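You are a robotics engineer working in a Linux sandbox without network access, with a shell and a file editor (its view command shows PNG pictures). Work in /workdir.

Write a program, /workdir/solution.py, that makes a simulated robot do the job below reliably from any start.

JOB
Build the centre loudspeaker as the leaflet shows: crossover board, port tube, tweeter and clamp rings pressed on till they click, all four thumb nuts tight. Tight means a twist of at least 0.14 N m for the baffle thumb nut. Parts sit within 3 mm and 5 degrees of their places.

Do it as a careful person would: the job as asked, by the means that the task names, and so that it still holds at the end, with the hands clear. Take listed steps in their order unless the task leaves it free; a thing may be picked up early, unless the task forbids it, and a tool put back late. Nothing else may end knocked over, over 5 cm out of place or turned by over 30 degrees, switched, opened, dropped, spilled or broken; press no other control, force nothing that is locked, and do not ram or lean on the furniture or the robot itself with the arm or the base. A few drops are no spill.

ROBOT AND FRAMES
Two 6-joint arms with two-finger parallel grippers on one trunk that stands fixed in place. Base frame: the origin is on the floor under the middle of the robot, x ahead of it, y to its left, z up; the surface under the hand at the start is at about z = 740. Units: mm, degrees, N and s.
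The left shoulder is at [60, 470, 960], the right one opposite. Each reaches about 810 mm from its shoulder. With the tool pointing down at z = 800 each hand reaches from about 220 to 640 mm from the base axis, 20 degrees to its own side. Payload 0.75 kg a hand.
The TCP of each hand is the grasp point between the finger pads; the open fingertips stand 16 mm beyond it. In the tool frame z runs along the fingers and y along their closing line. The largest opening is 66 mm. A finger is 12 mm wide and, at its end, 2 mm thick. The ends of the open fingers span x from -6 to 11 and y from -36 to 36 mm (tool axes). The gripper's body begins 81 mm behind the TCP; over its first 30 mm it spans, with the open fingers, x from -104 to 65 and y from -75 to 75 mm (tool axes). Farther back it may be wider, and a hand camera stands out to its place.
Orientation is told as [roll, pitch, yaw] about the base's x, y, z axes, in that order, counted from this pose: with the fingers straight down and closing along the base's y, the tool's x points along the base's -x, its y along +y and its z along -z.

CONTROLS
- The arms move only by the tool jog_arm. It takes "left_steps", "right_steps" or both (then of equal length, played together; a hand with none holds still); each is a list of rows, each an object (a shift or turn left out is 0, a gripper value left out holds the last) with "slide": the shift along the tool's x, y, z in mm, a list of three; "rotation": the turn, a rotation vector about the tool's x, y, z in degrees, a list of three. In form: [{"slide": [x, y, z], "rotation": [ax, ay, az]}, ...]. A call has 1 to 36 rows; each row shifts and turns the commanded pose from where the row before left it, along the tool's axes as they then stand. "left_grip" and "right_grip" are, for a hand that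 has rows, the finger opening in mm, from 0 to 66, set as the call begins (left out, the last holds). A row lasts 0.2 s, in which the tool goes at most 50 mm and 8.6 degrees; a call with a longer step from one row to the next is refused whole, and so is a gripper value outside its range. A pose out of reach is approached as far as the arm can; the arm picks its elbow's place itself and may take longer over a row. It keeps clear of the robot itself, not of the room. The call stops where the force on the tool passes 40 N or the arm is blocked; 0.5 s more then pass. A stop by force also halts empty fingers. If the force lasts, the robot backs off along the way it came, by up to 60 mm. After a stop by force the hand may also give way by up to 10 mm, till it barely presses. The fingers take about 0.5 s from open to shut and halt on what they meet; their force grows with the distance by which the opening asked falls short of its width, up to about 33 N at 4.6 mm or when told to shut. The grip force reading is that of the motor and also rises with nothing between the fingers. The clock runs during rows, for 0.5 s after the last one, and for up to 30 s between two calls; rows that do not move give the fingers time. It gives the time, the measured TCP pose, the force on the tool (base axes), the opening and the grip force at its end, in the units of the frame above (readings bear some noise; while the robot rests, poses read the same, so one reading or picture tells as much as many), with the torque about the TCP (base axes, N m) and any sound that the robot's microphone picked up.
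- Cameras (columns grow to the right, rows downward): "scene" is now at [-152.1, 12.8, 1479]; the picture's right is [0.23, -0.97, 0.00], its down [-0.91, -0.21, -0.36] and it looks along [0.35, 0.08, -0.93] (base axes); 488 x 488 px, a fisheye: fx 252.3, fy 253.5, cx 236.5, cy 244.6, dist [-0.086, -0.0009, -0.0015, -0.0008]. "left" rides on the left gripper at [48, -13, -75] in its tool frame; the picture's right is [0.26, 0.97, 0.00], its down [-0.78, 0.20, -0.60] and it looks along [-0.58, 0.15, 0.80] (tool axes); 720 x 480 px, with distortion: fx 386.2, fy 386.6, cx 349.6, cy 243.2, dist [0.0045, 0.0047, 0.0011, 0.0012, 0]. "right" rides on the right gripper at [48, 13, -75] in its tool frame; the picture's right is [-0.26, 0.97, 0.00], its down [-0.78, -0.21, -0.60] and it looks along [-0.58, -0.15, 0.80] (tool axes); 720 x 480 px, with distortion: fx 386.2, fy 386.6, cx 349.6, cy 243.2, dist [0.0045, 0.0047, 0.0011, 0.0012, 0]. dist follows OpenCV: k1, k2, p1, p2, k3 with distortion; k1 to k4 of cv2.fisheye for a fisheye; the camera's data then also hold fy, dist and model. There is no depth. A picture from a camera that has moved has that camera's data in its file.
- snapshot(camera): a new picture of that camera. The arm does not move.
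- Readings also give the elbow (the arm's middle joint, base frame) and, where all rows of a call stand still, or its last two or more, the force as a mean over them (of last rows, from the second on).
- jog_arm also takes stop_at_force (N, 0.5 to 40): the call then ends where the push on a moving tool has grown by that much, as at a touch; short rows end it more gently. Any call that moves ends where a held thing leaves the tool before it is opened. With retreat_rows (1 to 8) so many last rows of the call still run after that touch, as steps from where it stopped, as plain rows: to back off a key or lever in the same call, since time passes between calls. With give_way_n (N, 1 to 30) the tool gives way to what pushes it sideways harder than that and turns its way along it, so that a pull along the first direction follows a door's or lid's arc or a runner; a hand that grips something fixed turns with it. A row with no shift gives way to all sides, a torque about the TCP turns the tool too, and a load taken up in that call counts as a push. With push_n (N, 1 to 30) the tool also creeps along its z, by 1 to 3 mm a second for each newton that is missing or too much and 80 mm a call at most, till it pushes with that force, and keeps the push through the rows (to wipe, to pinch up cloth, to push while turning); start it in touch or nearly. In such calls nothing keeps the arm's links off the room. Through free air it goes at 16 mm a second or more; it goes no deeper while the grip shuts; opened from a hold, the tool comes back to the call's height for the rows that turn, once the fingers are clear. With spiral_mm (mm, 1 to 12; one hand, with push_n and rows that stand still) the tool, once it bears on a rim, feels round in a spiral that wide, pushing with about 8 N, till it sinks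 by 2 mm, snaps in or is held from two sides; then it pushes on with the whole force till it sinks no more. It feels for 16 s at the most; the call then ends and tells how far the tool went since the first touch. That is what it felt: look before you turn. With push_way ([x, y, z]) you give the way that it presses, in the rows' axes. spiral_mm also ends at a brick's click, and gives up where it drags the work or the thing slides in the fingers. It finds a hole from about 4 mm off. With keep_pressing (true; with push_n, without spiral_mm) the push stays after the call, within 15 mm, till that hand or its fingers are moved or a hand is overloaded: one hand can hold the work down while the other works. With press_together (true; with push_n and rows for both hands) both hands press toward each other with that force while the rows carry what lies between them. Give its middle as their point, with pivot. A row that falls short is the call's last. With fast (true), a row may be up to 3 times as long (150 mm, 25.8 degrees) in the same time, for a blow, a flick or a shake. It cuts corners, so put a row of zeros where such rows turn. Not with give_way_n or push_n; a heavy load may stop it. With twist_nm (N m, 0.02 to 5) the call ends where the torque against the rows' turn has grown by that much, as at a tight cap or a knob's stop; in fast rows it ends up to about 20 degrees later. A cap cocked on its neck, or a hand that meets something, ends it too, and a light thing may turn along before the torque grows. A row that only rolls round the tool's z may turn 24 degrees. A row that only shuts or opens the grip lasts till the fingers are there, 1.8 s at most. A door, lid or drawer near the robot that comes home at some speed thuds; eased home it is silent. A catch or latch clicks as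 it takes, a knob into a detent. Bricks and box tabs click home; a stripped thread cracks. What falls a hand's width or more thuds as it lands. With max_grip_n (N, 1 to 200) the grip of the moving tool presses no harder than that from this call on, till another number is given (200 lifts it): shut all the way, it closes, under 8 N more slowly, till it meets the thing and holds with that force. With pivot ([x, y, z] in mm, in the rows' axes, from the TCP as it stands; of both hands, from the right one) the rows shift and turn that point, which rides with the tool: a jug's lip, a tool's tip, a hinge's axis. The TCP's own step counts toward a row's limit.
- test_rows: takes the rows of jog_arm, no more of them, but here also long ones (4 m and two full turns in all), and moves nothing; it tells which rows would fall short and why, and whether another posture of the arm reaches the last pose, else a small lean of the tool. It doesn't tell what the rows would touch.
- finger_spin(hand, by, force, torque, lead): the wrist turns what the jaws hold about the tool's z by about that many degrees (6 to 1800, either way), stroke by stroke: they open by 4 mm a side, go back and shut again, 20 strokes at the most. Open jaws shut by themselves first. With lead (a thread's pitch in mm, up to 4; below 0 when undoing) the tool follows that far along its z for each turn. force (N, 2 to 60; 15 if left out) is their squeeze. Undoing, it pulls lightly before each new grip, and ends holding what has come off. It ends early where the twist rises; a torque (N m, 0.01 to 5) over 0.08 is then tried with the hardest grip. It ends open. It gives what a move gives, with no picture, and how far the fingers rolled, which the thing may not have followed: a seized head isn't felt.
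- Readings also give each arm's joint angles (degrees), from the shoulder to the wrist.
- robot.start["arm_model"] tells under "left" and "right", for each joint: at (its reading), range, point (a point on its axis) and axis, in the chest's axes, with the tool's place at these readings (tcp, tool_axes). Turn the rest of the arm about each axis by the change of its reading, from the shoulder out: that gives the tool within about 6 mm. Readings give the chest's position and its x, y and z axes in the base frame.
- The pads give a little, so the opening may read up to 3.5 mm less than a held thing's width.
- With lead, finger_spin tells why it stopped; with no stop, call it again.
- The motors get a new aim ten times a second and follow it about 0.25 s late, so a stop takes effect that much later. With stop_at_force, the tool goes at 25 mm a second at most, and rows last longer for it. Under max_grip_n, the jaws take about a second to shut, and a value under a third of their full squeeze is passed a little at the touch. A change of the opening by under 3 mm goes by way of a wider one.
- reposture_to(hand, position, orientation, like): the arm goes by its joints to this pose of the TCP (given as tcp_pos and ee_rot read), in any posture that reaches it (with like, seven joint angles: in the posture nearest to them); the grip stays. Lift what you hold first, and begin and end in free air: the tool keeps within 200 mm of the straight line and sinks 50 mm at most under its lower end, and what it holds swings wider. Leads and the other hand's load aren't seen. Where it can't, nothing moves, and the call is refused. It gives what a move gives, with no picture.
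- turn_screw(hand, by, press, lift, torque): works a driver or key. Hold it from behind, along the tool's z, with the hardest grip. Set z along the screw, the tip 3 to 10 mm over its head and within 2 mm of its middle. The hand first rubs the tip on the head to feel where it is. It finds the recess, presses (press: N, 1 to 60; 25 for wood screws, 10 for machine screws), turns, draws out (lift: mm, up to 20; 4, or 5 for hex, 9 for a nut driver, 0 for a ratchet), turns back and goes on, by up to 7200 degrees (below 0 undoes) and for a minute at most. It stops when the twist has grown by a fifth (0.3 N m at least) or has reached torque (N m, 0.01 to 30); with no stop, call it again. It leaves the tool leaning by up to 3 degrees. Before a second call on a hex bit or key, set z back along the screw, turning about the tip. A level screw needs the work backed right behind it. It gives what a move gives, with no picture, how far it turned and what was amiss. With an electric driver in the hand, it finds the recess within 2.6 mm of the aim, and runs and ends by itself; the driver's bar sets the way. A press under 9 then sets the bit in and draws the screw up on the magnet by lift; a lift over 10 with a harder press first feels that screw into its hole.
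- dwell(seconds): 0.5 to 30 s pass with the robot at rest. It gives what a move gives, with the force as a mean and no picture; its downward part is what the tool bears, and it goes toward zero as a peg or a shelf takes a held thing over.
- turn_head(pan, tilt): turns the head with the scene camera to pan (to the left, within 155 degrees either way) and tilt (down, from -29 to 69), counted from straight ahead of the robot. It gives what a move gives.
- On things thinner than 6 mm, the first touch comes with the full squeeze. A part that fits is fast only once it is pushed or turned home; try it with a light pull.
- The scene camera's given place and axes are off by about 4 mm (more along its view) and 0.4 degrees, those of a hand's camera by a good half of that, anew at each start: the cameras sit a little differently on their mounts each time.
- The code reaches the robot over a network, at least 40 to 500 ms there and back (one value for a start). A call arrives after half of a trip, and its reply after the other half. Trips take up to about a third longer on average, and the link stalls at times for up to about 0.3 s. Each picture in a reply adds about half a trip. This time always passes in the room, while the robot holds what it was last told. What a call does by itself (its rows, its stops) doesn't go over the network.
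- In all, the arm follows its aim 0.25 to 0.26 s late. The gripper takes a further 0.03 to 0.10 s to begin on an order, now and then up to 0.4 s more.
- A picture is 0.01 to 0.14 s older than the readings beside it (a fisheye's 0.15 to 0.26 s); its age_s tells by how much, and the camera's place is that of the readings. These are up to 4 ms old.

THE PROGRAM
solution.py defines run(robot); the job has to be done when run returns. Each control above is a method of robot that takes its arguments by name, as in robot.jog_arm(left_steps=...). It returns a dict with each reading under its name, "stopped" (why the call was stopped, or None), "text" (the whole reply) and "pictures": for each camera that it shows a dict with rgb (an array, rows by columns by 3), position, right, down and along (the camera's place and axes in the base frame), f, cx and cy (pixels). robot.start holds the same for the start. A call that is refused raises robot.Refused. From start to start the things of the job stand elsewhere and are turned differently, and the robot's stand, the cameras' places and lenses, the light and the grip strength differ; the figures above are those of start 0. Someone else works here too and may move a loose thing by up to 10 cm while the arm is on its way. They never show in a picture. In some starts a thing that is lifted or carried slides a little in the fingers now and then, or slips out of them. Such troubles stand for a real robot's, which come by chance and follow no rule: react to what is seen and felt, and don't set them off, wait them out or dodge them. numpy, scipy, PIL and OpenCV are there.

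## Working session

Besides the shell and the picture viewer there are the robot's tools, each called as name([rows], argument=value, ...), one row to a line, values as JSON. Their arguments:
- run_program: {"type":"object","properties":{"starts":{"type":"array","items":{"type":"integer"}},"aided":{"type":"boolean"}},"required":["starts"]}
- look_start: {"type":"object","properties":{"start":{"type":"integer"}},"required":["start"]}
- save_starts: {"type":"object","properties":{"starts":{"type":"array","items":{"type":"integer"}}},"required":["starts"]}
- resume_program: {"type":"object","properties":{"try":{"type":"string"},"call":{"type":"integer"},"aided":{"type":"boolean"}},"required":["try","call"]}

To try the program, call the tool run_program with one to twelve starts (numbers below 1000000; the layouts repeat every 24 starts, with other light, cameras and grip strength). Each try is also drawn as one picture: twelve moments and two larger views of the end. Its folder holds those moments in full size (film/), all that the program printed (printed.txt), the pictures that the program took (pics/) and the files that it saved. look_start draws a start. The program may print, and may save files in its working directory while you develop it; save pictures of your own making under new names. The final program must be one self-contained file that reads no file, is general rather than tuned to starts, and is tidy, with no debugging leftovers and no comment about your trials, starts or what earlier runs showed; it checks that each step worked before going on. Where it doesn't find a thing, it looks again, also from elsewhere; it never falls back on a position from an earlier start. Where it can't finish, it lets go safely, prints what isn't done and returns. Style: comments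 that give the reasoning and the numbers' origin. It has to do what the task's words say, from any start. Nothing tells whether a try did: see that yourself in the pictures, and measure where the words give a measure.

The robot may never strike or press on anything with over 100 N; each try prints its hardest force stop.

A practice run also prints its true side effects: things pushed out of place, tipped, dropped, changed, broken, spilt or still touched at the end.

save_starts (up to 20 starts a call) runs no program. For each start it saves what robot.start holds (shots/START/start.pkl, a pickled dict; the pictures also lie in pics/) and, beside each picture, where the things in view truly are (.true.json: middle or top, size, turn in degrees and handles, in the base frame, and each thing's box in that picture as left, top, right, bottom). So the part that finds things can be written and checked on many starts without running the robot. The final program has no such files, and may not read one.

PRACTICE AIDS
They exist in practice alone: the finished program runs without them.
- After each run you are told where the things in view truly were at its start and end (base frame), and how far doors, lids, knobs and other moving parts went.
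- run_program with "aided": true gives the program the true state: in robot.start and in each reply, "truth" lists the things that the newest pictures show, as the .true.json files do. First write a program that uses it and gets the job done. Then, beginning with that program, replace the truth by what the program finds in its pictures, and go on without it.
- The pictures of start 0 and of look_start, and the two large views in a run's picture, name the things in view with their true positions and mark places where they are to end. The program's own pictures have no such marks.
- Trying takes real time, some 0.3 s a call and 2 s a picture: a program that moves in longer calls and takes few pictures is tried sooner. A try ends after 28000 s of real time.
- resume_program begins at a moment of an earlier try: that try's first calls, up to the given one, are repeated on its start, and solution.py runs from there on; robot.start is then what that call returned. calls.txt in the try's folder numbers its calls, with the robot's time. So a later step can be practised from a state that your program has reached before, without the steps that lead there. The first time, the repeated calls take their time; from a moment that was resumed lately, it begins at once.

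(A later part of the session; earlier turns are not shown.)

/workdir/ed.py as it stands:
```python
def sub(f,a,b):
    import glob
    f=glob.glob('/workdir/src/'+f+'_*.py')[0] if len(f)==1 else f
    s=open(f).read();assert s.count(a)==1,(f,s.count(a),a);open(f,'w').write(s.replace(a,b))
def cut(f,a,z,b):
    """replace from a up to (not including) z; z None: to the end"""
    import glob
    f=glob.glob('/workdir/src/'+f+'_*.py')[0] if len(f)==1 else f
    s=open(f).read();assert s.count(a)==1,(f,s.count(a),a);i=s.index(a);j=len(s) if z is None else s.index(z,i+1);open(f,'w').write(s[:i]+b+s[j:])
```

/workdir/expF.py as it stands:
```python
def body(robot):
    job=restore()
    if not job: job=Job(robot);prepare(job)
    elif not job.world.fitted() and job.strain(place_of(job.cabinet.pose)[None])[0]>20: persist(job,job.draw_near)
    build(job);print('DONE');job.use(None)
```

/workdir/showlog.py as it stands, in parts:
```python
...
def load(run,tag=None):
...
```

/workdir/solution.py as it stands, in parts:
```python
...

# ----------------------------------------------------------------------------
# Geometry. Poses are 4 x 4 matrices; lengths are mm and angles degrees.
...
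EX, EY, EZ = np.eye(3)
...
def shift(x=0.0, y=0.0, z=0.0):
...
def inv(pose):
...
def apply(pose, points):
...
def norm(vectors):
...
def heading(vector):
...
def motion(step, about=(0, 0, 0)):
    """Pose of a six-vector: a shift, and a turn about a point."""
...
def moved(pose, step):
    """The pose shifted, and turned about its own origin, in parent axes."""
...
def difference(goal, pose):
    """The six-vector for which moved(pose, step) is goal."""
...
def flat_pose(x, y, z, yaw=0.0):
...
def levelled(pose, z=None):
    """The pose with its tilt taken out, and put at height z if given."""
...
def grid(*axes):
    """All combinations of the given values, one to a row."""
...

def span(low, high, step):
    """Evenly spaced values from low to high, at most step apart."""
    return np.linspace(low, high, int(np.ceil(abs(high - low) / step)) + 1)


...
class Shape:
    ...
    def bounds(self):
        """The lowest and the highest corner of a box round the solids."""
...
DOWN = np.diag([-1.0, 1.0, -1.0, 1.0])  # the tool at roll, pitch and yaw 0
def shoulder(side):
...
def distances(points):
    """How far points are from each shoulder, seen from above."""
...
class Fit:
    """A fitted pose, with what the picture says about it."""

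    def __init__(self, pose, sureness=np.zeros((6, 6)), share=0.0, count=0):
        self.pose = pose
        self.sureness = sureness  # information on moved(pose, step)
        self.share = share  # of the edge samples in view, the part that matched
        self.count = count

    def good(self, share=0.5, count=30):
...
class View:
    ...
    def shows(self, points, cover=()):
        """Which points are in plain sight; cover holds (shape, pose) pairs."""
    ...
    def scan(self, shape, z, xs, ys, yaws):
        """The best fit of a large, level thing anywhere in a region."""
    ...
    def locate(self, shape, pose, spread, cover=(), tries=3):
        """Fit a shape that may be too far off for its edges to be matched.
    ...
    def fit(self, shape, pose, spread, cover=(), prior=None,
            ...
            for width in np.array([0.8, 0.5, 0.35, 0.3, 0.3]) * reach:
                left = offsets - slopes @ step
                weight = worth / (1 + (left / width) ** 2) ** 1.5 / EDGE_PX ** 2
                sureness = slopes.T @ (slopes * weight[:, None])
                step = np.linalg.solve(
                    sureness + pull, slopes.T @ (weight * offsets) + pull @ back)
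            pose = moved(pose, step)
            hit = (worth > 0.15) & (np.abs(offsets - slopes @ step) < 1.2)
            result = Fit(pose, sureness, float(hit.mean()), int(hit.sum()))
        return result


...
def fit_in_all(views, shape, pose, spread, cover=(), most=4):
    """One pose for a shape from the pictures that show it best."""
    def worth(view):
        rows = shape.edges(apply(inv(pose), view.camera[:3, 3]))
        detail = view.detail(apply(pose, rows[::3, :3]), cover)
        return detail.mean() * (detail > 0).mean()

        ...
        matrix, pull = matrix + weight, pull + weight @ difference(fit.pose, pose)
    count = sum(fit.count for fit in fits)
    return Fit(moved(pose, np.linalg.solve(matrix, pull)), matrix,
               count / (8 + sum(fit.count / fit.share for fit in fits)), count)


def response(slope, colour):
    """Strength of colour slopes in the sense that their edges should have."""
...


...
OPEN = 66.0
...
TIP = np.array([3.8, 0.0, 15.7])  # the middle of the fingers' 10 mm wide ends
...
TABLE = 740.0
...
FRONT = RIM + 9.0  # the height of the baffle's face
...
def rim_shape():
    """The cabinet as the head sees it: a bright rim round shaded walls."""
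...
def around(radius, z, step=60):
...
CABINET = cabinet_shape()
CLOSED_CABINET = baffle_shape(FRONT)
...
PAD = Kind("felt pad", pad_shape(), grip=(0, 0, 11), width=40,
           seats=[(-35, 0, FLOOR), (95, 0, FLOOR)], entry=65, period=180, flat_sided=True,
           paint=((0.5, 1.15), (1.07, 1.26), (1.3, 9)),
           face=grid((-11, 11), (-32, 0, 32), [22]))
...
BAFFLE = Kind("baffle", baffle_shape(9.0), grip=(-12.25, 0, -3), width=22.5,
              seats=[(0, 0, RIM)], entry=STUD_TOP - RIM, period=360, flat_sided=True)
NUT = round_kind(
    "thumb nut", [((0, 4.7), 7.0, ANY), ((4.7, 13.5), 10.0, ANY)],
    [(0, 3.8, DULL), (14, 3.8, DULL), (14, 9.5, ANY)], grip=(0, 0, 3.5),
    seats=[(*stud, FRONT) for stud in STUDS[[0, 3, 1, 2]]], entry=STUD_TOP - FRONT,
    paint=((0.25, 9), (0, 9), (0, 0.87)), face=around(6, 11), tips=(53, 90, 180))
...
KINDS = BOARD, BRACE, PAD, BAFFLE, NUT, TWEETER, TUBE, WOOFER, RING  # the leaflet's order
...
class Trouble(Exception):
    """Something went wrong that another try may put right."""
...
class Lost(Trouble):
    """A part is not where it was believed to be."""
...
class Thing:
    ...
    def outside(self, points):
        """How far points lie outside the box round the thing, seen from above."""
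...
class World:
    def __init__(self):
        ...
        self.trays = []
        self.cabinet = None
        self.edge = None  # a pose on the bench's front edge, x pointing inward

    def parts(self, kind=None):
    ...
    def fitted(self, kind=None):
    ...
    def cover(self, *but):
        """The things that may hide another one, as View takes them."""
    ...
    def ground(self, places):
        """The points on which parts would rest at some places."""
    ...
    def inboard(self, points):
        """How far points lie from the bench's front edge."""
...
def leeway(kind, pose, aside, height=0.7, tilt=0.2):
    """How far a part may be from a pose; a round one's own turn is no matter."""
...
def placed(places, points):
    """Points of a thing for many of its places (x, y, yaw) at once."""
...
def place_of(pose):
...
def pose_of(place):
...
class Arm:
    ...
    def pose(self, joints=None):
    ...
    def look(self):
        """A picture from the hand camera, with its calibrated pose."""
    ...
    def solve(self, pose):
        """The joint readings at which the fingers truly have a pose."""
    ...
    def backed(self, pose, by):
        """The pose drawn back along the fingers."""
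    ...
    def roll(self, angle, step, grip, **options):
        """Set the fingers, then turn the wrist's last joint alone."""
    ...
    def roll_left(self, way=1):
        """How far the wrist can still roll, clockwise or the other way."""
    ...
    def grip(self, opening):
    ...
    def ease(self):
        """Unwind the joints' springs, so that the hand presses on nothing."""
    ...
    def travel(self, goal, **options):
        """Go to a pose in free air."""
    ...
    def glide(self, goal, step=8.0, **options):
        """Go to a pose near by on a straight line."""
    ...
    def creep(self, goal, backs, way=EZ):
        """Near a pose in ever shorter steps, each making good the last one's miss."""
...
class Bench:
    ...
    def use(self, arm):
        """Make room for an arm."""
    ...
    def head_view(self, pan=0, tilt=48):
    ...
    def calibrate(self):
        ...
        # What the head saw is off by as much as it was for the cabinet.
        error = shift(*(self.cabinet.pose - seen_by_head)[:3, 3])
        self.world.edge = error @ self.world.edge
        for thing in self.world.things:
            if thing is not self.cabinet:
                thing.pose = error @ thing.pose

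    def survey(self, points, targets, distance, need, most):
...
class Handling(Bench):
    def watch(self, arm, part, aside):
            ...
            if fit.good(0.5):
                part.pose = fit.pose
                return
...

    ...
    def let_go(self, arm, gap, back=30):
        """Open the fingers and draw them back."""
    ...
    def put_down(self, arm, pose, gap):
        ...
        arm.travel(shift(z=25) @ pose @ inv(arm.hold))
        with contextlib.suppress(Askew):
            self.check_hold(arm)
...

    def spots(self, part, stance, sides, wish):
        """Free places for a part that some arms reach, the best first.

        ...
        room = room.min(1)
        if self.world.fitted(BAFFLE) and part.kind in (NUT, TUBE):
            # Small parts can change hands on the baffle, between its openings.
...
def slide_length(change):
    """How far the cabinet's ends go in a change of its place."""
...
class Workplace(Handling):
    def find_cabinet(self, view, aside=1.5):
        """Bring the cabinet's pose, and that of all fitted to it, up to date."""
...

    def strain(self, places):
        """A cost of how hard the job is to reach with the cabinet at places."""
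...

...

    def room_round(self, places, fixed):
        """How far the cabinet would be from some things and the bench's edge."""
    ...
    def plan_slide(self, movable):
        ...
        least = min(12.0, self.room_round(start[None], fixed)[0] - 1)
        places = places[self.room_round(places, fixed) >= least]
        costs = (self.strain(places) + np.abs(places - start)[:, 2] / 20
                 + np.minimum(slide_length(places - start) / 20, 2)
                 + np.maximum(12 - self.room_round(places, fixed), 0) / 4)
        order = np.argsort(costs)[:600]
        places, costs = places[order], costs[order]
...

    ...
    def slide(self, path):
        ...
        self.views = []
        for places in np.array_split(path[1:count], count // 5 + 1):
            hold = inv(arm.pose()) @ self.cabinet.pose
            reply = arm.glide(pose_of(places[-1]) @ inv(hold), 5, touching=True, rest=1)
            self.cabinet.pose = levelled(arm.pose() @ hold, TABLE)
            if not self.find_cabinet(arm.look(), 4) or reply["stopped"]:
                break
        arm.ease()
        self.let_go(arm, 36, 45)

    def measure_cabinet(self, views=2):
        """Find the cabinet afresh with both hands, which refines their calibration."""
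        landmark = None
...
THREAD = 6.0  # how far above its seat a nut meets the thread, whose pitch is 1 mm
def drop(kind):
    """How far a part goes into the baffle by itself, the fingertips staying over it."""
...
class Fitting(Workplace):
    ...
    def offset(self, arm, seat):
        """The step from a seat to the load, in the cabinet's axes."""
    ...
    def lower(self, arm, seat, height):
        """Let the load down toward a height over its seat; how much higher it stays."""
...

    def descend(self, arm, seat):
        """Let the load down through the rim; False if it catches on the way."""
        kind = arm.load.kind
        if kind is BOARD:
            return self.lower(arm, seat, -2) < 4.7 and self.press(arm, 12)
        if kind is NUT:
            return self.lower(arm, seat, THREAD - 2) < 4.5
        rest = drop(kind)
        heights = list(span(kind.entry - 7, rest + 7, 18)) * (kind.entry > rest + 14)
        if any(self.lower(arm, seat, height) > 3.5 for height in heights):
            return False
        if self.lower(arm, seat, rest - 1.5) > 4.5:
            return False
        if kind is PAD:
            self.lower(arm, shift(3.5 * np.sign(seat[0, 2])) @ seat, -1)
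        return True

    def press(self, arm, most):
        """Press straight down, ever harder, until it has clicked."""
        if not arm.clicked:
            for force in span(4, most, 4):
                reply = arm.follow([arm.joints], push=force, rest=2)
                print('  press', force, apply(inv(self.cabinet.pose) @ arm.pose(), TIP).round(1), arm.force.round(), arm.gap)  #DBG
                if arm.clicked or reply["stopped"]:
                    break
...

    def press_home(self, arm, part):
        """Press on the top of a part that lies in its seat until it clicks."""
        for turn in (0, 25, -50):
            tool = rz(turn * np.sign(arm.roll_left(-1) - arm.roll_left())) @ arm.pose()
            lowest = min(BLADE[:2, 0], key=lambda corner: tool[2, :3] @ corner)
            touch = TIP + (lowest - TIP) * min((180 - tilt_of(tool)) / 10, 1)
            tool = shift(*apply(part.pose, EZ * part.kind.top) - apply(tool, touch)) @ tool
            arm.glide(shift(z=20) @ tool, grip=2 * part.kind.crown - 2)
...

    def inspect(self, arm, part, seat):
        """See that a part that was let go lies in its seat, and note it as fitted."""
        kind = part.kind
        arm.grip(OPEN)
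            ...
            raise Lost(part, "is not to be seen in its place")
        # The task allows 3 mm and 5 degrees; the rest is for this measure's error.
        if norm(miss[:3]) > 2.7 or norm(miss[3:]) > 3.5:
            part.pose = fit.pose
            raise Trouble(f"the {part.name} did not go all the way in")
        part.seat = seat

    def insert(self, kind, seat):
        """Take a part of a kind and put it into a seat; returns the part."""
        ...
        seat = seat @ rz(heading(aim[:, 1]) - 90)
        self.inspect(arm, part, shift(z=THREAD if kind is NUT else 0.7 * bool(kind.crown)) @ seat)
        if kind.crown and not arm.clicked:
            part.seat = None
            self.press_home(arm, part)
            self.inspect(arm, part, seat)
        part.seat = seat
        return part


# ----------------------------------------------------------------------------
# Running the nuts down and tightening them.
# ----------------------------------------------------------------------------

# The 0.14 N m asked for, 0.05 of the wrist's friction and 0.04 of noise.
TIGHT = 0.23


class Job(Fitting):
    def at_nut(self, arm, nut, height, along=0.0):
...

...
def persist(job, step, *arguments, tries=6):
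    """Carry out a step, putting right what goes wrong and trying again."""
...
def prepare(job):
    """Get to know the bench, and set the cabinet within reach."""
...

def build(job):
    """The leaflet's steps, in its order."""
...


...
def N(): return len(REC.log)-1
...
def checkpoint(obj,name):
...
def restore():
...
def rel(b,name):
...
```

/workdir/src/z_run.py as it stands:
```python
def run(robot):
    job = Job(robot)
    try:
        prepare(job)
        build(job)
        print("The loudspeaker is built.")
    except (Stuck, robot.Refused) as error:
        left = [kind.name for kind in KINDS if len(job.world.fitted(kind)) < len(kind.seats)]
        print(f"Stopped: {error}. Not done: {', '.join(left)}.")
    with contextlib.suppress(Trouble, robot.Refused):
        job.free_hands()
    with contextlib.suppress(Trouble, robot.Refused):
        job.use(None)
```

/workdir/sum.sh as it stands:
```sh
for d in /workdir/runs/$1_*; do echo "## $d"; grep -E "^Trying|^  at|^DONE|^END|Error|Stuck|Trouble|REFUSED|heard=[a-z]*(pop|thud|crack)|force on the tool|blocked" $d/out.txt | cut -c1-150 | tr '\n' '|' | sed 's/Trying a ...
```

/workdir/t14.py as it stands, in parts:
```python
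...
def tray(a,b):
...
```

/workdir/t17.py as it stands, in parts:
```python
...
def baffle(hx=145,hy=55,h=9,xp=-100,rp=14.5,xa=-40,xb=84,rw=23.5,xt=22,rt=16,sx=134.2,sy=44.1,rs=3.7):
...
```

```bash
cd /workdir; rm -rf bak/src5; cp -r src bak/src5; cat > e1.py <<'E'
from ed import *
sub('a','''def span(low, high, step):''','''def batched(function, rows):
    """A function's results for many rows, reckoned in batches to spare memory."""
    return np.concatenate([function(some)
                           for some in np.array_split(rows, len(rows) // 4000 + 1)])


def span(low, high, step):''')
sub('d','''share=0.0, count=0):
        self.pose = pose
        self.sureness = sureness  # information on moved(pose, step)
        self.share = share  # of the edge samples in view, the part that matched
        self.count = count
''','''count=0, tried=0):
        self.pose = pose
        self.sureness = sureness  # information on moved(pose, step)
        self.count = count  # the edge samples that matched
        self.tried = tried  # and all those in view
        self.share = count / max(tried, 1)
''')
sub('d','Fit(pose, sureness, float(hit.mean()), int(hit.sum()))','Fit(pose, sureness, int(hit.sum()), len(hit))')
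cut('d','    count = sum(fit.count for fit in fits)\n','def response','''    return Fit(moved(pose, np.linalg.solve(matrix, pull)), matrix,
               sum(fit.count for fit in fits), 8 + sum(fit.tried for fit in fits))


''')
# spots in batches
cut('l','    def spots(self','        if self.world.fitted(BAFFLE) and part.kind in','''    def room_for(self, part, stance, places):
        """How far a part in a stance would be from all else, at some places."""
        hull = cv2.convexHull(np.float32(apply(stance, part.shape.samples[:, :3])[:, :2]))[:, 0]
        hull = (hull[::len(hull) // 12 + 1] if part.kind.period
                else np.array(around(norm(hull).max(), 0, 30))[:, :2])
        outline = placed(places, np.vstack([hull, (hull + np.roll(hull, 1, 0)) / 2, hull / 3]))
        room = self.world.inboard(outline) - 15
        for thing in self.world.things:
            if thing in self.world.trays:
                inside = np.sign(thing.outside(self.world.ground(places)))[:, None]
                room = np.minimum(room, inside * thing.outside(outline) + 6)
                for centre, _, radii in thing.shape.cones:
                    room = np.minimum(room, 8 - radii[0] + norm(
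                        apply(inv(thing.pose), outline)[..., :2] - centre))
            elif thing is not part:
                room = np.minimum(room, thing.outside(outline) - thing.shape.bounds[1][2] / 8)
        return room.min(1)

    def spots(self, part, stance, sides, wish):
        """Free places for a part that some arms reach, the best first.

        wish gives the cost of places for what is to come after.
        """
        low, high = sorted(tray.pose[1, 3] for tray in self.world.trays)
        places = grid(span(240, 660, 10), span(low - 100, high + 100, 10),
                      range(0, 180, 15) if part.kind.period else [0])
        points = self.world.ground(places)
        room = batched(functools.partial(self.room_for, part, stance), places)
''')
sub('m','''        places = places[self.room_round(places, fixed) >= least]
        costs = (self.strain(places) + np.abs(places - start)[:, 2] / 20
                 + np.minimum(slide_length(places - start) / 20, 2)
                 + np.maximum(12 - self.room_round(places, fixed), 0) / 4)
''','''        room = batched(lambda some: self.room_round(some, fixed), places)
        places, room = places[room >= least], room[room >= least]
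        costs = (batched(self.strain, places) + np.abs(places - start)[:, 2] / 20
                 + np.minimum(slide_length(places - start) / 20, 2)
                 + np.maximum(12 - room, 0) / 4)
''')
cut('m','    def find_cabinet(self','    def strain','''    def move_cabinet(self, pose):
        """Note a new pose of the cabinet, and so of all that is fitted to it."""
        self.cabinet.pose = pose
        for part in self.world.fitted():
            part.pose = pose @ part.seat

    def find_cabinet(self, view, aside=1.5):
        """Bring the cabinet's pose up to date; None if too little of it shows."""
        closed = self.world.fitted(BAFFLE)
        fits = []
        for spread, few in ((aside, 35), (4 * aside, 60)):
            fit = view.locate(CLOSED_CABINET if closed else CABINET,
                              levelled(self.cabinet.pose, TABLE),
                              (spread, spread, 0.4, 0.1, 0.1, spread / 3),
                              self.world.cover(self.cabinet, *closed))
            print('  cab %.2f' % fit.share, fit.count, difference(fit.pose, self.cabinet.pose)[[0, 1, 2, 5]].round(1))  #DBG
            if fit.good(0.55, 60) or fit.good(0.8, few):
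                self.move_cabinet(fit.pose)
                return fit
            fits.append(fit)
        if fits[0].tried > 60 and fits[0].share < 0.3:
            raise Lost(self.cabinet, "is no longer where it stood")
        return None

    def find_again(self, thing):
        if thing is not self.cabinet:
            super().find_again(thing)
            return
        shape = CLOSED_CABINET if self.world.fitted(BAFFLE) else rim_shape()
        region = place_of(thing.pose)[:, None] + np.outer((120, 120, 40), (-1, 1))
        fit = self.head_view().scan(shape, TABLE, *region)
        if fit.good(0.4):
            self.move_cabinet(self.head_error @ fit.pose)

''')
sub('m','''        for places in np.array_split(path[1:count], count // 5 + 1):
            hold = inv(arm.pose()) @ self.cabinet.pose
            reply = arm.glide(pose_of(places[-1]) @ inv(hold), 5, touching=True, rest=1)
            self.cabinet.pose = levelled(arm.pose() @ hold, TABLE)
            if not self.find_cabinet(arm.look(), 4) or reply["stopped"]:
                break
        arm.ease()
        self.let_go(arm, 36, 45)
''','''        try:
            for places in np.array_split(path[1:count], count // 5 + 1):
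                hold = inv(arm.pose()) @ self.cabinet.pose
                reply = arm.glide(pose_of(places[-1]) @ inv(hold), 5, touching=True, rest=1)
                self.cabinet.pose = levelled(arm.pose() @ hold, TABLE)
                if not self.find_cabinet(arm.look(), 4) or reply["stopped"]:
                    break
        finally:
            arm.ease()
            self.let_go(arm, 36, 45)
''')
sub('k','''        error = shift(*(self.cabinet.pose - seen_by_head)[:3, 3])
        self.world.edge = error @ self.world.edge
        for thing in self.world.things:
            if thing is not self.cabinet:
                thing.pose = error @ thing.pose
''','''        self.head_error = shift(*(self.cabinet.pose - seen_by_head)[:3, 3])
        self.world.edge = self.head_error @ self.world.edge
        for thing in self.world.things:
            if thing is not self.cabinet:
                thing.pose = self.head_error @ thing.pose
''')
sub('k','''        self.cabinet = None
''','''        self.cabinet = None
        self.head_error = np.eye(4)  # takes what the head sees to where the hands see it
''')
cut('n','    def descend(self','    def press(self','''    def descend(self, arm, seat):
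        """Let the load down through the rim; False if it catches on the way."""
        kind = arm.load.kind
        rest = THREAD - 0.5 if kind is NUT else drop(kind)
        heights = span(kind.entry - 7, rest + 7, 18) if kind.entry > rest + 14 else ()
        if any(self.lower(arm, seat, height) > 3.5 for height in heights):
            return False
        if self.lower(arm, seat, rest - 1.5) > 4.5:
            return False
        return kind is not PAD or self.toe_in(arm, seat)

    def toe_in(self, arm, seat):
        """Slide a slanting pad's low edge up to its rib; False if it stays short."""
        way = np.sign(seat[0, 2])
        # The soft arm must aim well beyond the rib to beat the floor's friction.
        for beyond in (6, 11, 16):
            self.lower(arm, shift(way * beyond) @ seat, 0)
            if way * self.offset(arm, seat)[0] > 2:
                arm.ease()
                print('  toe', self.offset(arm, seat).round(1))  #DBG
                return True
        return False

''')
sub('n','''            tool = shift(*apply(part.pose, EZ * part.kind.top) - apply(tool, touch)) @ tool''','''            tool = shift(*top - apply(tool, touch)) @ tool''')
sub('n','''        for turn in (0, 25, -50):
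''','''        top = apply(part.pose, (*part.kind.grip[:2], part.kind.top))
        for turn in (0, 25, -50):
''')
cut('n','    def inspect(self','        kind = part.kind','''    def inspect(self, arm, part, seat, proud=0.0):
        """See that a part that was let go lies in its seat, or up to proud above."""
''')
cut('n','        # The task allows 3 mm and 5','            part.pose = fit.pose','''        # The task allows 3 mm and 5 degrees, and a seat leaves less play than
        # that. So a part that has missed it shows by lying high or aslant.
        if miss[2] > 2.2 + proud or norm(miss[3:]) > 3.5 + 2 * proud or norm(miss[:2]) > 5:
''')
cut('n','        self.inspect(arm, part, shift(z=THREAD if','# ------','''        if kind.crown and not arm.clicked:
            self.inspect(arm, part, shift(z=0.7) @ seat, proud=3)
            self.press_home(arm, part)
        if kind is NUT:
            seat = shift(z=THREAD) @ seat
        self.inspect(arm, part, seat)
        part.seat = seat
        return part


''')
sub('n','''            raise Trouble(f"the {part.name} did not go all the way in")
        part.seat = seat
''','''            raise Trouble(f"the {part.name} did not go all the way in")
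''')
cut('n','class Job(Fitting)',None,'''def slack(nut):
    """How far a nut on its stud still is from the baffle."""
    return max(nut.seat[2, 3] - FRONT, 0.0)


class Job(Fitting):
    def at_nut(self, arm, nut, height, along=0.0):
        """The upright tool, rolled as it is, its tips at a height over the baffle.

        The nut is on the wrist's axis, or that far along the pads from it.
        """
        return (flat_pose(*apply(self.cabinet.pose, (*nut.seat[:2, 3], FRONT + height)),
                          heading((arm.pose() @ DOWN)[:, 0]))
                @ DOWN @ shift(-along, 0, -TIP[2]))

    def find_nut(self, arm, nut):
        """See how high a nut is on its stud, and correct the cabinet's place by it."""
        view = arm.look()
        aside = 0.3 if self.find_cabinet(view) else 1.5
        for scale in (1, 3):
            fit = view.locate(NUT.shape, nut.pose,
                              leeway(NUT, nut.pose, scale * aside, scale / 2))
            miss = difference(fit.pose, nut.pose)
            print('  nut %.2f' % fit.share, fit.count, round(slack(nut), 1), miss[:3].round(1), N())  #DBG
            if fit.good(0.55, 15):
                nut.seat = shift(z=miss[2]) @ nut.seat
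                self.move_cabinet(shift(*miss[:2]) @ self.cabinet.pose)
                return True
        return False

    def roll_back(self, arm, nut, angle):
        """Open the fingers round a nut and turn them back for a new stroke."""
        # The hand sinks a little as it rolls; its tips must not sweep the baffle.
        if arm.miss(self.at_nut(arm, nut, 4.5))[2] > 0:
            arm.grip(ROUND_NUT)
            arm.glide(self.at_nut(arm, nut, 9))
        arm.roll(-angle, 23, ROUND_NUT)
        if not self.find_nut(arm, nut):
            raise Trouble("the thumb nut is not between the fingers")

    def spin(self, arm, nut):
        """Give a nut nearly a full turn; True if the fingers felt it stop."""
        self.roll_back(arm, nut, arm.roll_left(-1))
        tool = self.at_nut(arm, nut, 6 + 0.7 * slack(nut))
        for _ in range(3):
            arm.glide(tool)
            if norm(arm.miss(tool)[:2]) < 0.7 and abs(arm.miss(tool)[2]) < 2:
                break
        nut.seat = shift(z=-min(arm.roll_left() / 360, slack(nut))) @ nut.seat
        self.move_cabinet(self.cabinet.pose)
        # A squeeze of about 4 N turns a free nut, and lets it sink in the fingers.
        return bool(arm.roll(arm.roll_left(), 15, NUT.width - 1.7, twist_nm=0.07)["stopped"])

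    def tighten(self, arm, nut):
        """Twist a nut with the full grip; False if it still turns freely."""
        self.roll_back(arm, nut, max(220 - arm.roll_left(), 0))
        # Squeezed hard at the pads' edge, on the wrist's axis, it would pop out.
        arm.creep(self.at_nut(arm, nut, 3, TIP[0] - 0.8), (1.5, 0.5, 0))
        arm.grip(0)
        start, twists = arm.pose(), []
        for angle in range(7, 150, 7):
            if arm.gap < NUT.width - 3:
                break
            arm.glide(start @ motion(np.r_[0, 0, 0, EZ * angle], TIP - 0.8 * EX), 25,
                      touching=True)
            twists.append(arm.twist)
            # The twist comes and goes as the pads ride over the knurl.
            if sum(np.array(twists) > TIGHT) == 2 or (angle > 40 and max(twists) < 0.13):
                break
        print('  twists', np.round(twists, 2), arm.gap, N())  #DBG
        arm.grip(ROUND_NUT)
        return sum(np.array(twists) > TIGHT) == 2

    def screw_down(self, nut):
        """Run a nut down its stud and make it tight."""
        place = apply(nut.pose, EZ * 36)
        arm = self.use(self.arms[distances(place).argmin()])
        arm.travel(flat_pose(*place, heading(place - shoulder(arm.side)))
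                   @ DOWN @ shift(z=-TIP[2]), grip=OPEN)
        if not self.find_nut(arm, nut):
            raise Lost(nut, "is not on its stud")
        arm.glide(self.at_nut(arm, nut, 24))
        for stroke in range(16):
            # Seven strokes use up the thread, whatever the pictures say.
            stopped = self.spin(arm, nut)
            if (slack(nut) < (2 if stopped else 0.3) or stroke >= 7) and self.tighten(arm, nut):
                arm.glide(arm.backed(arm.pose(), 40), 6)
                arm.grip(OPEN)
                if self.find_nut(arm, nut) and slack(nut) < 2:
                    return
                break
        raise Trouble("a thumb nut does not get tight")

    def fit(self, kind, seat):
        """Carry out one step of the leaflet, or go on with it."""
        begun = [part for part in self.world.fitted(kind)
                 if norm((part.seat - seat)[:2, 3]) < 1]
        part = begun[0] if begun else self.insert(kind, seat)
        if kind is NUT:
            self.screw_down(part)


''')
sub('n','''TIGHT = 0.23
''','''TIGHT = 0.23
ROUND_NUT = NUT.width + 12  # an opening with which the fingers turn clear of a nut
''')
cut('o','def build(job)',None,'''def build(job, steps):
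    """Work through a list of steps, striking off each one that is done."""
    while steps:
        kind = steps[0][0];print('STEP', kind.name, N())  #DBG
        persist(job, job.fit, *steps[0])
        del steps[0]
        rel(job, kind.name.split()[-1] if kind is not BAFFLE else 'front');checkpoint(job, kind.name.split()[-1] + str(len(job.world.fitted(kind))))  #DBG


''')
sub('z','''    try:
        prepare(job)
        build(job)
''','''    steps = [(kind, seat) for kind in KINDS for seat in kind.seats]
    try:
        prepare(job)
        build(job, steps)
''')
cut('z','        left = [kind','    with contextlib','''        print(f"Stopped: {error}. Not done: {', '.join(kind.name for kind, _ in steps)}.")
''')
open('expF.py','w').write('''def body(robot):
    job=restore()
    if not job: job=Job(robot);prepare(job)
    elif not job.world.fitted() and job.strain(place_of(job.cabinet.pose)[None])[0]>20: persist(job,job.draw_near)
    build(job,[(k,s) for k in KINDS for s in k.seats][len(job.world.fitted()):]);print('DONE');job.use(None)
''')
E
python3 e1.py && python3 build.py expF.py && python3 -m pyflakes solution.py 2>/dev/null | head; grep -n "Fit(" src/*.py
```

```text
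src/d_view.py:174:            return Fit(pose)
src/d_view.py:223:        result = Fit(pose)
src/d_view.py:229:                return Fit(pose)
src/d_view.py:247:            result = Fit(pose, sureness, int(hit.sum()), len(hit))
src/d_view.py:276:        return Fit(pose)
src/d_view.py:284:    return Fit(moved(pose, np.linalg.solve(matrix, pull)), matrix,
```

run_program(starts=[1,2,8,13,20,4], aided=true)

```text
start 1: the program ran to its end; ended at 1700 s after 879 calls; force stops 0; side effects: none; picture: runs/021_start1/film.png
truly, at the start (base frame, mm): speaker cabinet middle [495.0, 66.0, 788.0], turned -90.0 degrees; window brace middle [512.0, 330.0, 778.0], turned 0.0 degrees; front baffle middle [480.0, 470.0, 762.0], turned 0.0 degrees; felt pad middle [370.0, 330.0, 757.0], turned 0.0 degrees; felt pad middle [356.0, 185.0, 751.0], turned -104.0 degrees; woofer middle [644.0, -233.0, 761.0], turned 171.0 degrees; woofer middle [621.0, -63.0, 761.0], turned -156.0 degrees; crossover board middle [579.0, 365.0, 757.0], turned 88.0 degrees; tweeter middle [312.0, -309.0, 752.0], turned -138.0 degrees; port tube middle [432.0, -287.0, 773.0], turned 177.0 degrees; clamp ring middle [331.0, 76.0, 746.0], turned -162.0 degrees; clamp ring middle [579.0, -445.0, 746.0], turned 172.0 degrees; baffle thumb nut middle [377.0, -57.0, 747.0], turned -56.0 degrees; baffle thumb nut middle [641.0, -168.0, 747.0], turned 97.0 degrees; baffle thumb nut middle [530.0, -193.0, 753.0], turned -97.0 degrees; speaker driver tray middle [470.0, -240.0, 746.0], turned -90.0 degrees
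truly, at the end (base frame, mm): speaker cabinet middle [334.0, 39.0, 788.0], turned -88.0 degrees; window brace middle [330.0, 108.0, 781.0], turned 92.0 degrees; front baffle middle [334.0, 33.0, 819.0], turned -87.0 degrees; felt pad middle [333.0, 67.0, 760.0], turned 93.0 degrees; woofer middle [644.0, -233.0, 761.0], turned 171.0 degrees; woofer middle [621.0, -63.0, 761.0], turned -156.0 degrees; crossover board middle [335.0, 3.0, 765.0], turned -88.0 degrees; tweeter middle [312.0, -309.0, 752.0], turned -138.0 degrees; port tube middle [432.0, -287.0, 773.0], turned 177.0 degrees; clamp ring middle [606.0, 215.0, 746.0], turned -122.0 degrees; clamp ring middle [579.0, -445.0, 746.0], turned 172.0 degrees; baffle thumb nut middle [587.0, 53.0, 747.0], turned 124.0 degrees; baffle thumb nut middle [372.0, 169.0, 831.0], turned 97.0 degrees; orange plug middle [390.0, -571.0, 746.0], turned -80.0 degrees; red plug middle [424.0, -571.0, 746.0], turned -6.0 degrees; orange plug middle [350.0, -571.0, 746.0], turned -175.0 degrees

start 2: the program ran to its end; ended at 1989 s after 1356 calls; force stops 0; side effects: sp woofer is still touched; picture: runs/021_start2/film.png
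truly, at the start (base frame, mm): speaker cabinet middle [493.0, -56.0, 788.0], turned -167.0 degrees; window brace middle [520.0, 282.0, 778.0], turned -3.0 degrees; front baffle middle [496.0, 423.0, 762.0], turned -3.0 degrees; felt pad middle [375.0, 104.0, 751.0], turned 69.0 degrees; felt pad middle [424.0, 304.0, 757.0], turned 134.0 degrees; woofer middle [703.0, -340.0, 761.0], turned -170.0 degrees; woofer middle [682.0, -237.0, 761.0], turned 177.0 degrees; crossover board middle [610.0, 98.0, 751.0], turned 146.0 degrees; tweeter middle [442.0, -314.0, 758.0], turned -108.0 degrees; port tube middle [313.0, -190.0, 767.0], turned -163.0 degrees; clamp ring middle [489.0, 127.0, 746.0], turned -153.0 degrees; clamp ring middle [602.0, -490.0, 746.0], turned -42.0 degrees; baffle thumb nut middle [486.0, -258.0, 753.0], turned -96.0 degrees; baffle thumb nut middle [447.0, -461.0, 747.0], turned 126.0 degrees; baffle thumb nut middle [319.0, -301.0, 747.0], turned 72.0 degrees; baffle thumb nut middle [316.0, -346.0, 747.0], turned 99.0 degrees
truly, at the end (base frame, mm): speaker cabinet middle [364.0, 44.0, 788.0], turned -105.0 degrees; front baffle middle [363.0, 38.0, 819.0], turned -105.0 degrees; felt pad middle [339.0, -53.0, 760.0], turned 74.0 degrees; woofer middle [375.0, 83.0, 811.0], turned -93.0 degrees; woofer middle [376.0, 74.0, 853.0], turned -116.0 degrees; tweeter middle [359.0, 25.0, 821.0], turned -138.0 degrees; port tube middle [390.0, 139.0, 806.0], turned 154.0 degrees; clamp ring middle [463.0, 246.0, 752.0], turned -132.0 degrees; clamp ring middle [602.0, -490.0, 746.0], turned -42.0 degrees; baffle thumb nut middle [370.0, -102.0, 831.0], turned 95.0 degrees; speaker panel tray middle [491.0, 347.0, 749.0], turned -93.0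 degrees; blue gig t-shirt middle [442.0, 749.0, 793.0], its own corners (two of the hem, then the upper outer ends) [[531.0, 719.0, 742.0], [487.0, 737.0, 741.0], [518.0, 809.0, 755.0], [520.0, 787.0, 742.0]], the middle of its top edge [400.0, 748.0, 838.0], 10% lying open; speaker driver tray middle [470.0, -290.0, 746.0], turned -90.0 degrees; speaker leaflet middle [821.0, 59.0, 873.0], turned -100.0 degrees

start 8: the program ran to its end; ended at 1624 s after 844 calls; force stops 3, the hardest at 40 N; side effects: none; picture: runs/021_start8/film.png
truly, at the start (base frame, mm): speaker cabinet middle [450.0, 70.0, 788.0], turned -90.0 degrees; window brace middle [462.0, 330.0, 778.0], turned 0.0 degrees; front baffle middle [430.0, 470.0, 762.0], turned 0.0 degrees; felt pad middle [320.0, 330.0, 757.0], turned 0.0 degrees; felt pad middle [607.0, 148.0, 751.0], turned 126.0 degrees; woofer middle [342.0, 105.0, 761.0], turned -114.0 degrees; woofer middle [612.0, -223.0, 761.0], turned -48.0 degrees; crossover board middle [536.0, 370.0, 757.0], turned -95.0 degrees; tweeter middle [336.0, -262.0, 758.0], turned -176.0 degrees; port tube middle [410.0, -208.0, 773.0], turned -171.0 degrees; clamp ring middle [605.0, -136.0, 746.0], turned 86.0 degrees; clamp ring middle [396.0, -398.0, 746.0], turned -92.0 degrees; baffle thumb nut middle [472.0, -95.0, 750.0], turned -170.0 degrees; baffle thumb nut middle [528.0, -85.0, 747.0], turned 18.0 degrees; baffle thumb nut middle [520.0, -197.0, 753.0], turned -129.0 degrees; speaker driver tray middle [420.0, -240.0, 746.0], turned -90.0 degrees
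truly, at the end (base frame, mm): speaker cabinet middle [274.0, 72.0, 788.0], turned -92.0 degrees; front baffle middle [274.0, 66.0, 819.0], turned -92.0 degrees; woofer middle [396.0, 307.0, 767.0], turned -113.0 degrees; woofer middle [612.0, -223.0, 761.0], turned -48.0 degrees; tweeter middle [339.0, -264.0, 758.0], turned -176.0 degrees; port tube middle [413.0, -210.0, 773.0], turned -171.0 degrees; clamp ring middle [605.0, -136.0, 746.0], turned 86.0 degrees; clamp ring middle [396.0, -398.0, 746.0], turned -92.0 degrees; orange plug middle [340.0, -571.0, 746.0], turned -80.0 degrees; red plug middle [374.0, -571.0, 746.0], turned -6.0 degrees; orange plug middle [300.0, -571.0, 746.0], turned -175.0 degrees; red plug middle [414.0, -571.0, 746.0], turned -144.0 degrees; orange lead middle [320.0, -713.0, 742.0]; red lead middle [394.0, -713.0, 742.0]; green lead middle [616.0, -713.0, 742.0]; speaker driver tray middle [424.0, -242.0, 746.0], turned -90.0 degrees

start 13: the program ran to its end; ended at 1717 s after 856 calls; force stops 0; side effects: none; picture: runs/021_start13/film.png
truly, at the start (base frame, mm): speaker cabinet middle [598.0, 119.0, 788.0], turned -93.0 degrees; window brace middle [522.0, 385.0, 778.0], turned -6.0 degrees; front baffle middle [504.0, 528.0, 762.0], turned -6.0 degrees; felt pad middle [420.0, 142.0, 751.0], turned 174.0 degrees; felt pad middle [336.0, 182.0, 751.0], turned -158.0 degrees; woofer middle [455.0, 40.0, 761.0], turned 120.0 degrees; woofer middle [312.0, -223.0, 761.0], turned -160.0 degrees; crossover board middle [583.0, 412.0, 757.0], turned 160.0 degrees; tweeter middle [361.0, -4.0, 752.0], turned 0.0 degrees; port tube middle [665.0, -212.0, 767.0], turned 9.0 degrees; clamp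 ring middle [504.0, -191.0, 752.0], turned 57.0 degrees; clamp ring middle [662.0, -344.0, 746.0], turned 16.0 degrees; baffle thumb nut middle [455.0, -335.0, 750.0], turned 19.0 degrees; baffle thumb nut middle [403.0, -359.0, 747.0], turned -129.0 degrees; baffle thumb nut middle [643.0, -158.0, 747.0], turned 47.0 degrees; speaker driver tray middle [470.0, -190.0, 746.0], turned -90.0 degrees
truly, at the end (base frame, mm): speaker cabinet middle [364.0, 108.0, 788.0], turned -98.0 degrees; window brace middle [373.0, 177.0, 781.0], turned 82.0 degrees; front baffle middle [363.0, 101.0, 819.0], turned -98.0 degrees; felt pad middle [368.0, 136.0, 760.0], turned -97.0 degrees; woofer middle [451.0, 436.0, 767.0], turned 160.0 degrees; woofer middle [312.0, -223.0, 761.0], turned -160.0 degrees; crossover board middle [359.0, 72.0, 765.0], turned -98.0 degrees; tweeter middle [569.0, 345.0, 758.0], turned 39.0 degrees; port tube middle [665.0, -212.0, 767.0], turned 9.0 degrees; clamp ring middle [502.0, -189.0, 752.0], turned 57.0 degrees; clamp ring middle [662.0, -344.0, 746.0], turned 16.0 degrees; baffle thumb nut middle [424.0, 229.0, 831.0], turned 57.0 degrees; yellow plug middle [498.0, -521.0, 746.0], turned -175.0 degrees; yellow plug middle [538.0, -521.0, 746.0], turned -80.0 degrees; red plug middle [464.0, -521.0, 746.0], turned -144.0 degrees; blue plug middle [572.0, -521.0, 746.0], turned -10.0 degrees

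start 20: the program ran to its end; ended at 1062 s after 598 calls; force stops 0; side effects: none; picture: runs/021_start20/film.png
truly, at the start (base frame, mm): speaker cabinet middle [450.0, 20.0, 788.0], turned -90.0 degrees; window brace middle [462.0, 280.0, 778.0], turned 0.0 degrees; front baffle middle [430.0, 420.0, 762.0], turned 0.0 degrees; felt pad middle [333.0, 103.0, 751.0], turned 39.0 degrees; felt pad middle [527.0, 279.0, 757.0], turned -113.0 degrees; woofer middle [420.0, -193.0, 767.0], turned -85.0 degrees; woofer middle [336.0, -100.0, 761.0], turned -60.0 degrees; crossover board middle [625.0, 278.0, 751.0], turned -179.0 degrees; tweeter middle [635.0, -429.0, 752.0], turned 28.0 degrees; port tube middle [373.0, -318.0, 773.0], turned -58.0 degrees; clamp ring middle [470.0, -486.0, 746.0], turned -26.0 degrees; clamp ring middle [571.0, -75.0, 746.0], turned -44.0 degrees; baffle thumb nut middle [593.0, 45.0, 747.0], turned 148.0 degrees; baffle thumb nut middle [638.0, -263.0, 747.0], turned 27.0 degrees; baffle thumb nut middle [575.0, -301.0, 747.0], turned 25.0 degrees; speaker driver tray middle [420.0, -290.0, 746.0], turned -90.0 degrees
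truly, at the end (base frame, mm): speaker cabinet middle [343.0, 16.0, 788.0], turned -90.0 degrees; front baffle middle [343.0, 10.0, 819.0], turned -90.0 degrees; woofer middle [420.0, -193.0, 767.0], turned -85.0 degrees; woofer middle [333.0, -221.0, 767.0], turned -80.0 degrees; tweeter middle [635.0, -429.0, 752.0], turned 28.0 degrees; port tube middle [373.0, -318.0, 773.0], turned -59.0 degrees; clamp ring middle [470.0, -486.0, 746.0], turned -26.0 degrees; clamp ring middle [571.0, -75.0, 746.0], turned -44.0 degrees; baffle thumb nut middle [265.0, -103.0, 747.0], turned 110.0 degrees; speaker driver tray middle [420.0, -290.0, 746.0], turned -90.0 degrees; orange plug middle [300.0, -621.0, 746.0], turned -175.0 degrees; orange plug middle [340.0, -621.0, 746.0], turned -80.0 degrees; red plug middle [374.0, -621.0, 746.0], turned -6.0 degrees; red plug middle [414.0, -621.0, 746.0], turned -144.0 degrees; yellow plug middle [448.0, -621.0, 746.0], turned -175.0 degrees; yellow plug middle [488.0, -621.0, 746.0], turned -80.0 degrees

start 4: the program ran to its end; ended at 1951 s after 1211 calls; force stops 4, the hardest at 52 N; side effects: sp woofer is still touched; picture: runs/021_start4/film.png
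truly, at the start (base frame, mm): speaker cabinet middle [508.0, 146.0, 788.0], turned -88.0 degrees; window brace middle [501.0, 429.0, 778.0], turned -1.0 degrees; front baffle middle [470.0, 570.0, 762.0], turned -1.0 degrees; felt pad middle [355.0, 211.0, 751.0], turned -6.0 degrees; felt pad middle [567.0, 441.0, 757.0], turned 98.0 degrees; woofer middle [631.0, 66.0, 761.0], turned -172.0 degrees; woofer middle [538.0, -221.0, 767.0], turned -113.0 degrees; crossover board middle [627.0, 274.0, 751.0], turned -102.0 degrees; tweeter middle [397.0, 4.0, 752.0], turned -105.0 degrees; port tube middle [381.0, -242.0, 773.0], turned -160.0 degrees; clamp ring middle [381.0, -86.0, 752.0], turned 74.0 degrees; clamp ring middle [621.0, -25.0, 746.0], turned 98.0 degrees; baffle thumb nut middle [650.0, 175.0, 747.0], turned -56.0 degrees; baffle thumb nut middle [361.0, 75.0, 747.0], turned 136.0 degrees; baffle thumb nut middle [644.0, -133.0, 747.0], turned 179.0 degrees; speaker driver tray middle [458.0, -168.0, 746.0], turned -92.0 degrees
truly, at the end (base frame, mm): speaker cabinet middle [384.0, 187.0, 788.0], turned -88.0 degrees; front baffle middle [385.0, 180.0, 819.0], turned -88.0 degrees; woofer middle [384.0, 226.0, 811.0], turned 112.0 degrees; woofer middle [381.0, 230.0, 879.0], turned 13.0 degrees; tweeter middle [385.0, 166.0, 821.0], turned -74.0 degrees; port tube middle [381.0, 284.0, 806.0], turned -115.0 degrees; clamp ring middle [381.0, -86.0, 752.0], turned 74.0 degrees; clamp ring middle [621.0, -25.0, 746.0], turned 98.0 degrees; baffle thumb nut middle [424.0, 316.0, 831.0], turned 88.0 degrees; orange plug middle [350.0, -471.0, 746.0], turned -175.0 degrees; speaker panel tray middle [469.0, 495.0, 749.0], turned -91.0 degrees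; orange plug middle [390.0, -471.0, 746.0], turned -80.0 degrees; orange lead middle [370.0, -613.0, 742.0]; red plug middle [424.0, -471.0, 746.0], turned -6.0 degrees; red lead middle [444.0, -613.0, 742.0]; red plug middle [464.0, -471.0, 746.0], turned -144.0 degrees
```

```bash
cd /workdir; sh sum.sh 021
```

```text
## /workdir/runs/021_start1
the thumb nut is no longer where it lay. @ 734|the thumb nut is no longer where it lay. @ 758|the thumb nut is no longer where it lay. @ 784|the thumb nut is no longer where it lay. @ 802|the thumb nut is no longer where it lay. @ 863|the thumb nut is no longer where it lay. @ 879|    raise Stuck(trouble)|<run_path>.Stuck: the thumb nut is no longer where it lay|END calls 879 MB 311 real 1824 cpu 263|

STEP thumb nut 731
## /workdir/runs/021_start13
the thumb nut is no longer where it lay. @ 556|the thumb nut is no longer where it lay. @ 705|the thumb nut is no longer where it lay. @ 738|the thumb nut is no longer where it lay. @ 756|the thumb nut is no longer where it lay. @ 802|the thumb nut is no longer where it lay. @ 822|the thumb nut is no longer where it lay. @ 856|    raise Stuck(trouble)|<run_path>.Stuck: the thumb nut is no longer where it lay|END calls 856 MB 290 real 1789 cpu 227|

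STEP thumb nut 702
## /workdir/runs/021_start2
the woofer is not to be seen in its place. @ 929|the woofer has turned too far in the fingers. @ 1041|the woofer has turned too far in the fingers. @ 1134|the woofer has turned too far in the fingers. @ 1214|the woofer has turned too far in the fingers. @ 1271|the woofer has turned too far in the fingers. @ 1356|    raise Stuck(trouble)|<run_path>.Stuck: the woofer has turned too far in the fingers|END calls 1356 MB 304 real 2258 cpu 179|

STEP woofer 902
## /workdir/runs/021_start20
the crossover board does not go in. @ 375|the fingers did not get the thumb nut. @ 538|the fingers did not get the thumb nut. @ 550|the fingers did not get the thumb nut. @ 562|the fingers did not get the thumb nut. @ 574|the fingers did not get the thumb nut. @ 586|the fingers did not get the thumb nut. @ 598|    raise Stuck(trouble)|<run_path>.Stuck: the fingers did not get the thumb nut|END calls 598 MB 377 real 1171 cpu 273|

STEP thumb nut 526
## /workdir/runs/021_start4
  [715] jog_arm stopped=stopped in row 2 (left hand): the force on the tool passed its limit at 40 N (the readings are from after the  heard=None|the woofer slipped out of the fingers. @ 955|the woofer is not to be seen in its place. @ 988|  [1065] jog_arm stopped=stopped in row 5 (left hand): the force on the tool passed its limit at 45 N (the readings are from after the  heard=None|the woofer sits askew in the fingers. @ 1068|the woofer has turned too far in the fingers. @ 1119|  [1159] jog_arm stopped=stopped in row 5 (left hand): the force on the tool passed its limit at 52 N (the readings are from after the  heard=None|the woofer sits askew in the fingers. @ 1162|  [1207] jog_arm stopped=stopped in row 7 (left hand): the force on the tool passed its limit at 45 N (the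 readings are from after the  heard=None|the woofer sits askew in the fingers. @ 1211|    raise Stuck(trouble)|<run_path>.Stuck: the woofer sits askew in the fingers|END calls 1211 MB 317 real 2075 cpu 180|

STEP woofer 925
## /workdir/runs/021_start8
the crossover board is no longer where it lay. @ 270|  [492] jog_arm stopped=stopped in row 3 (right hand): the force on the tool passed its limit at 40 N (the readings are from after the heard=None|  [494] jog_arm stopped=stopped in row 4 (right hand): the force on the tool passed its limit at 40 N (the readings are from after the heard=None|  [496] jog_arm stopped=stopped in row 4 (right hand): the force on the tool passed its limit at 40 N (the readings are from after the heard=None|the thumb nut is not to be seen in its place. @ 500|the thumb nut is no longer where it lay. @ 711|the thumb nut is no longer where it lay. @ 736|the thumb nut is no longer where it lay. @ 768|the thumb nut is no longer where it lay. @ 780|the thumb nut is no longer where it lay. @ 820|the thumb nut is no longer where it lay. @ 844|    raise Stuck(trouble)|<run_path>.Stuck: the thumb nut is no longer where it lay|END calls 844 MB 370 real 1770 cpu 294|

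STEP thumb nut 708
```

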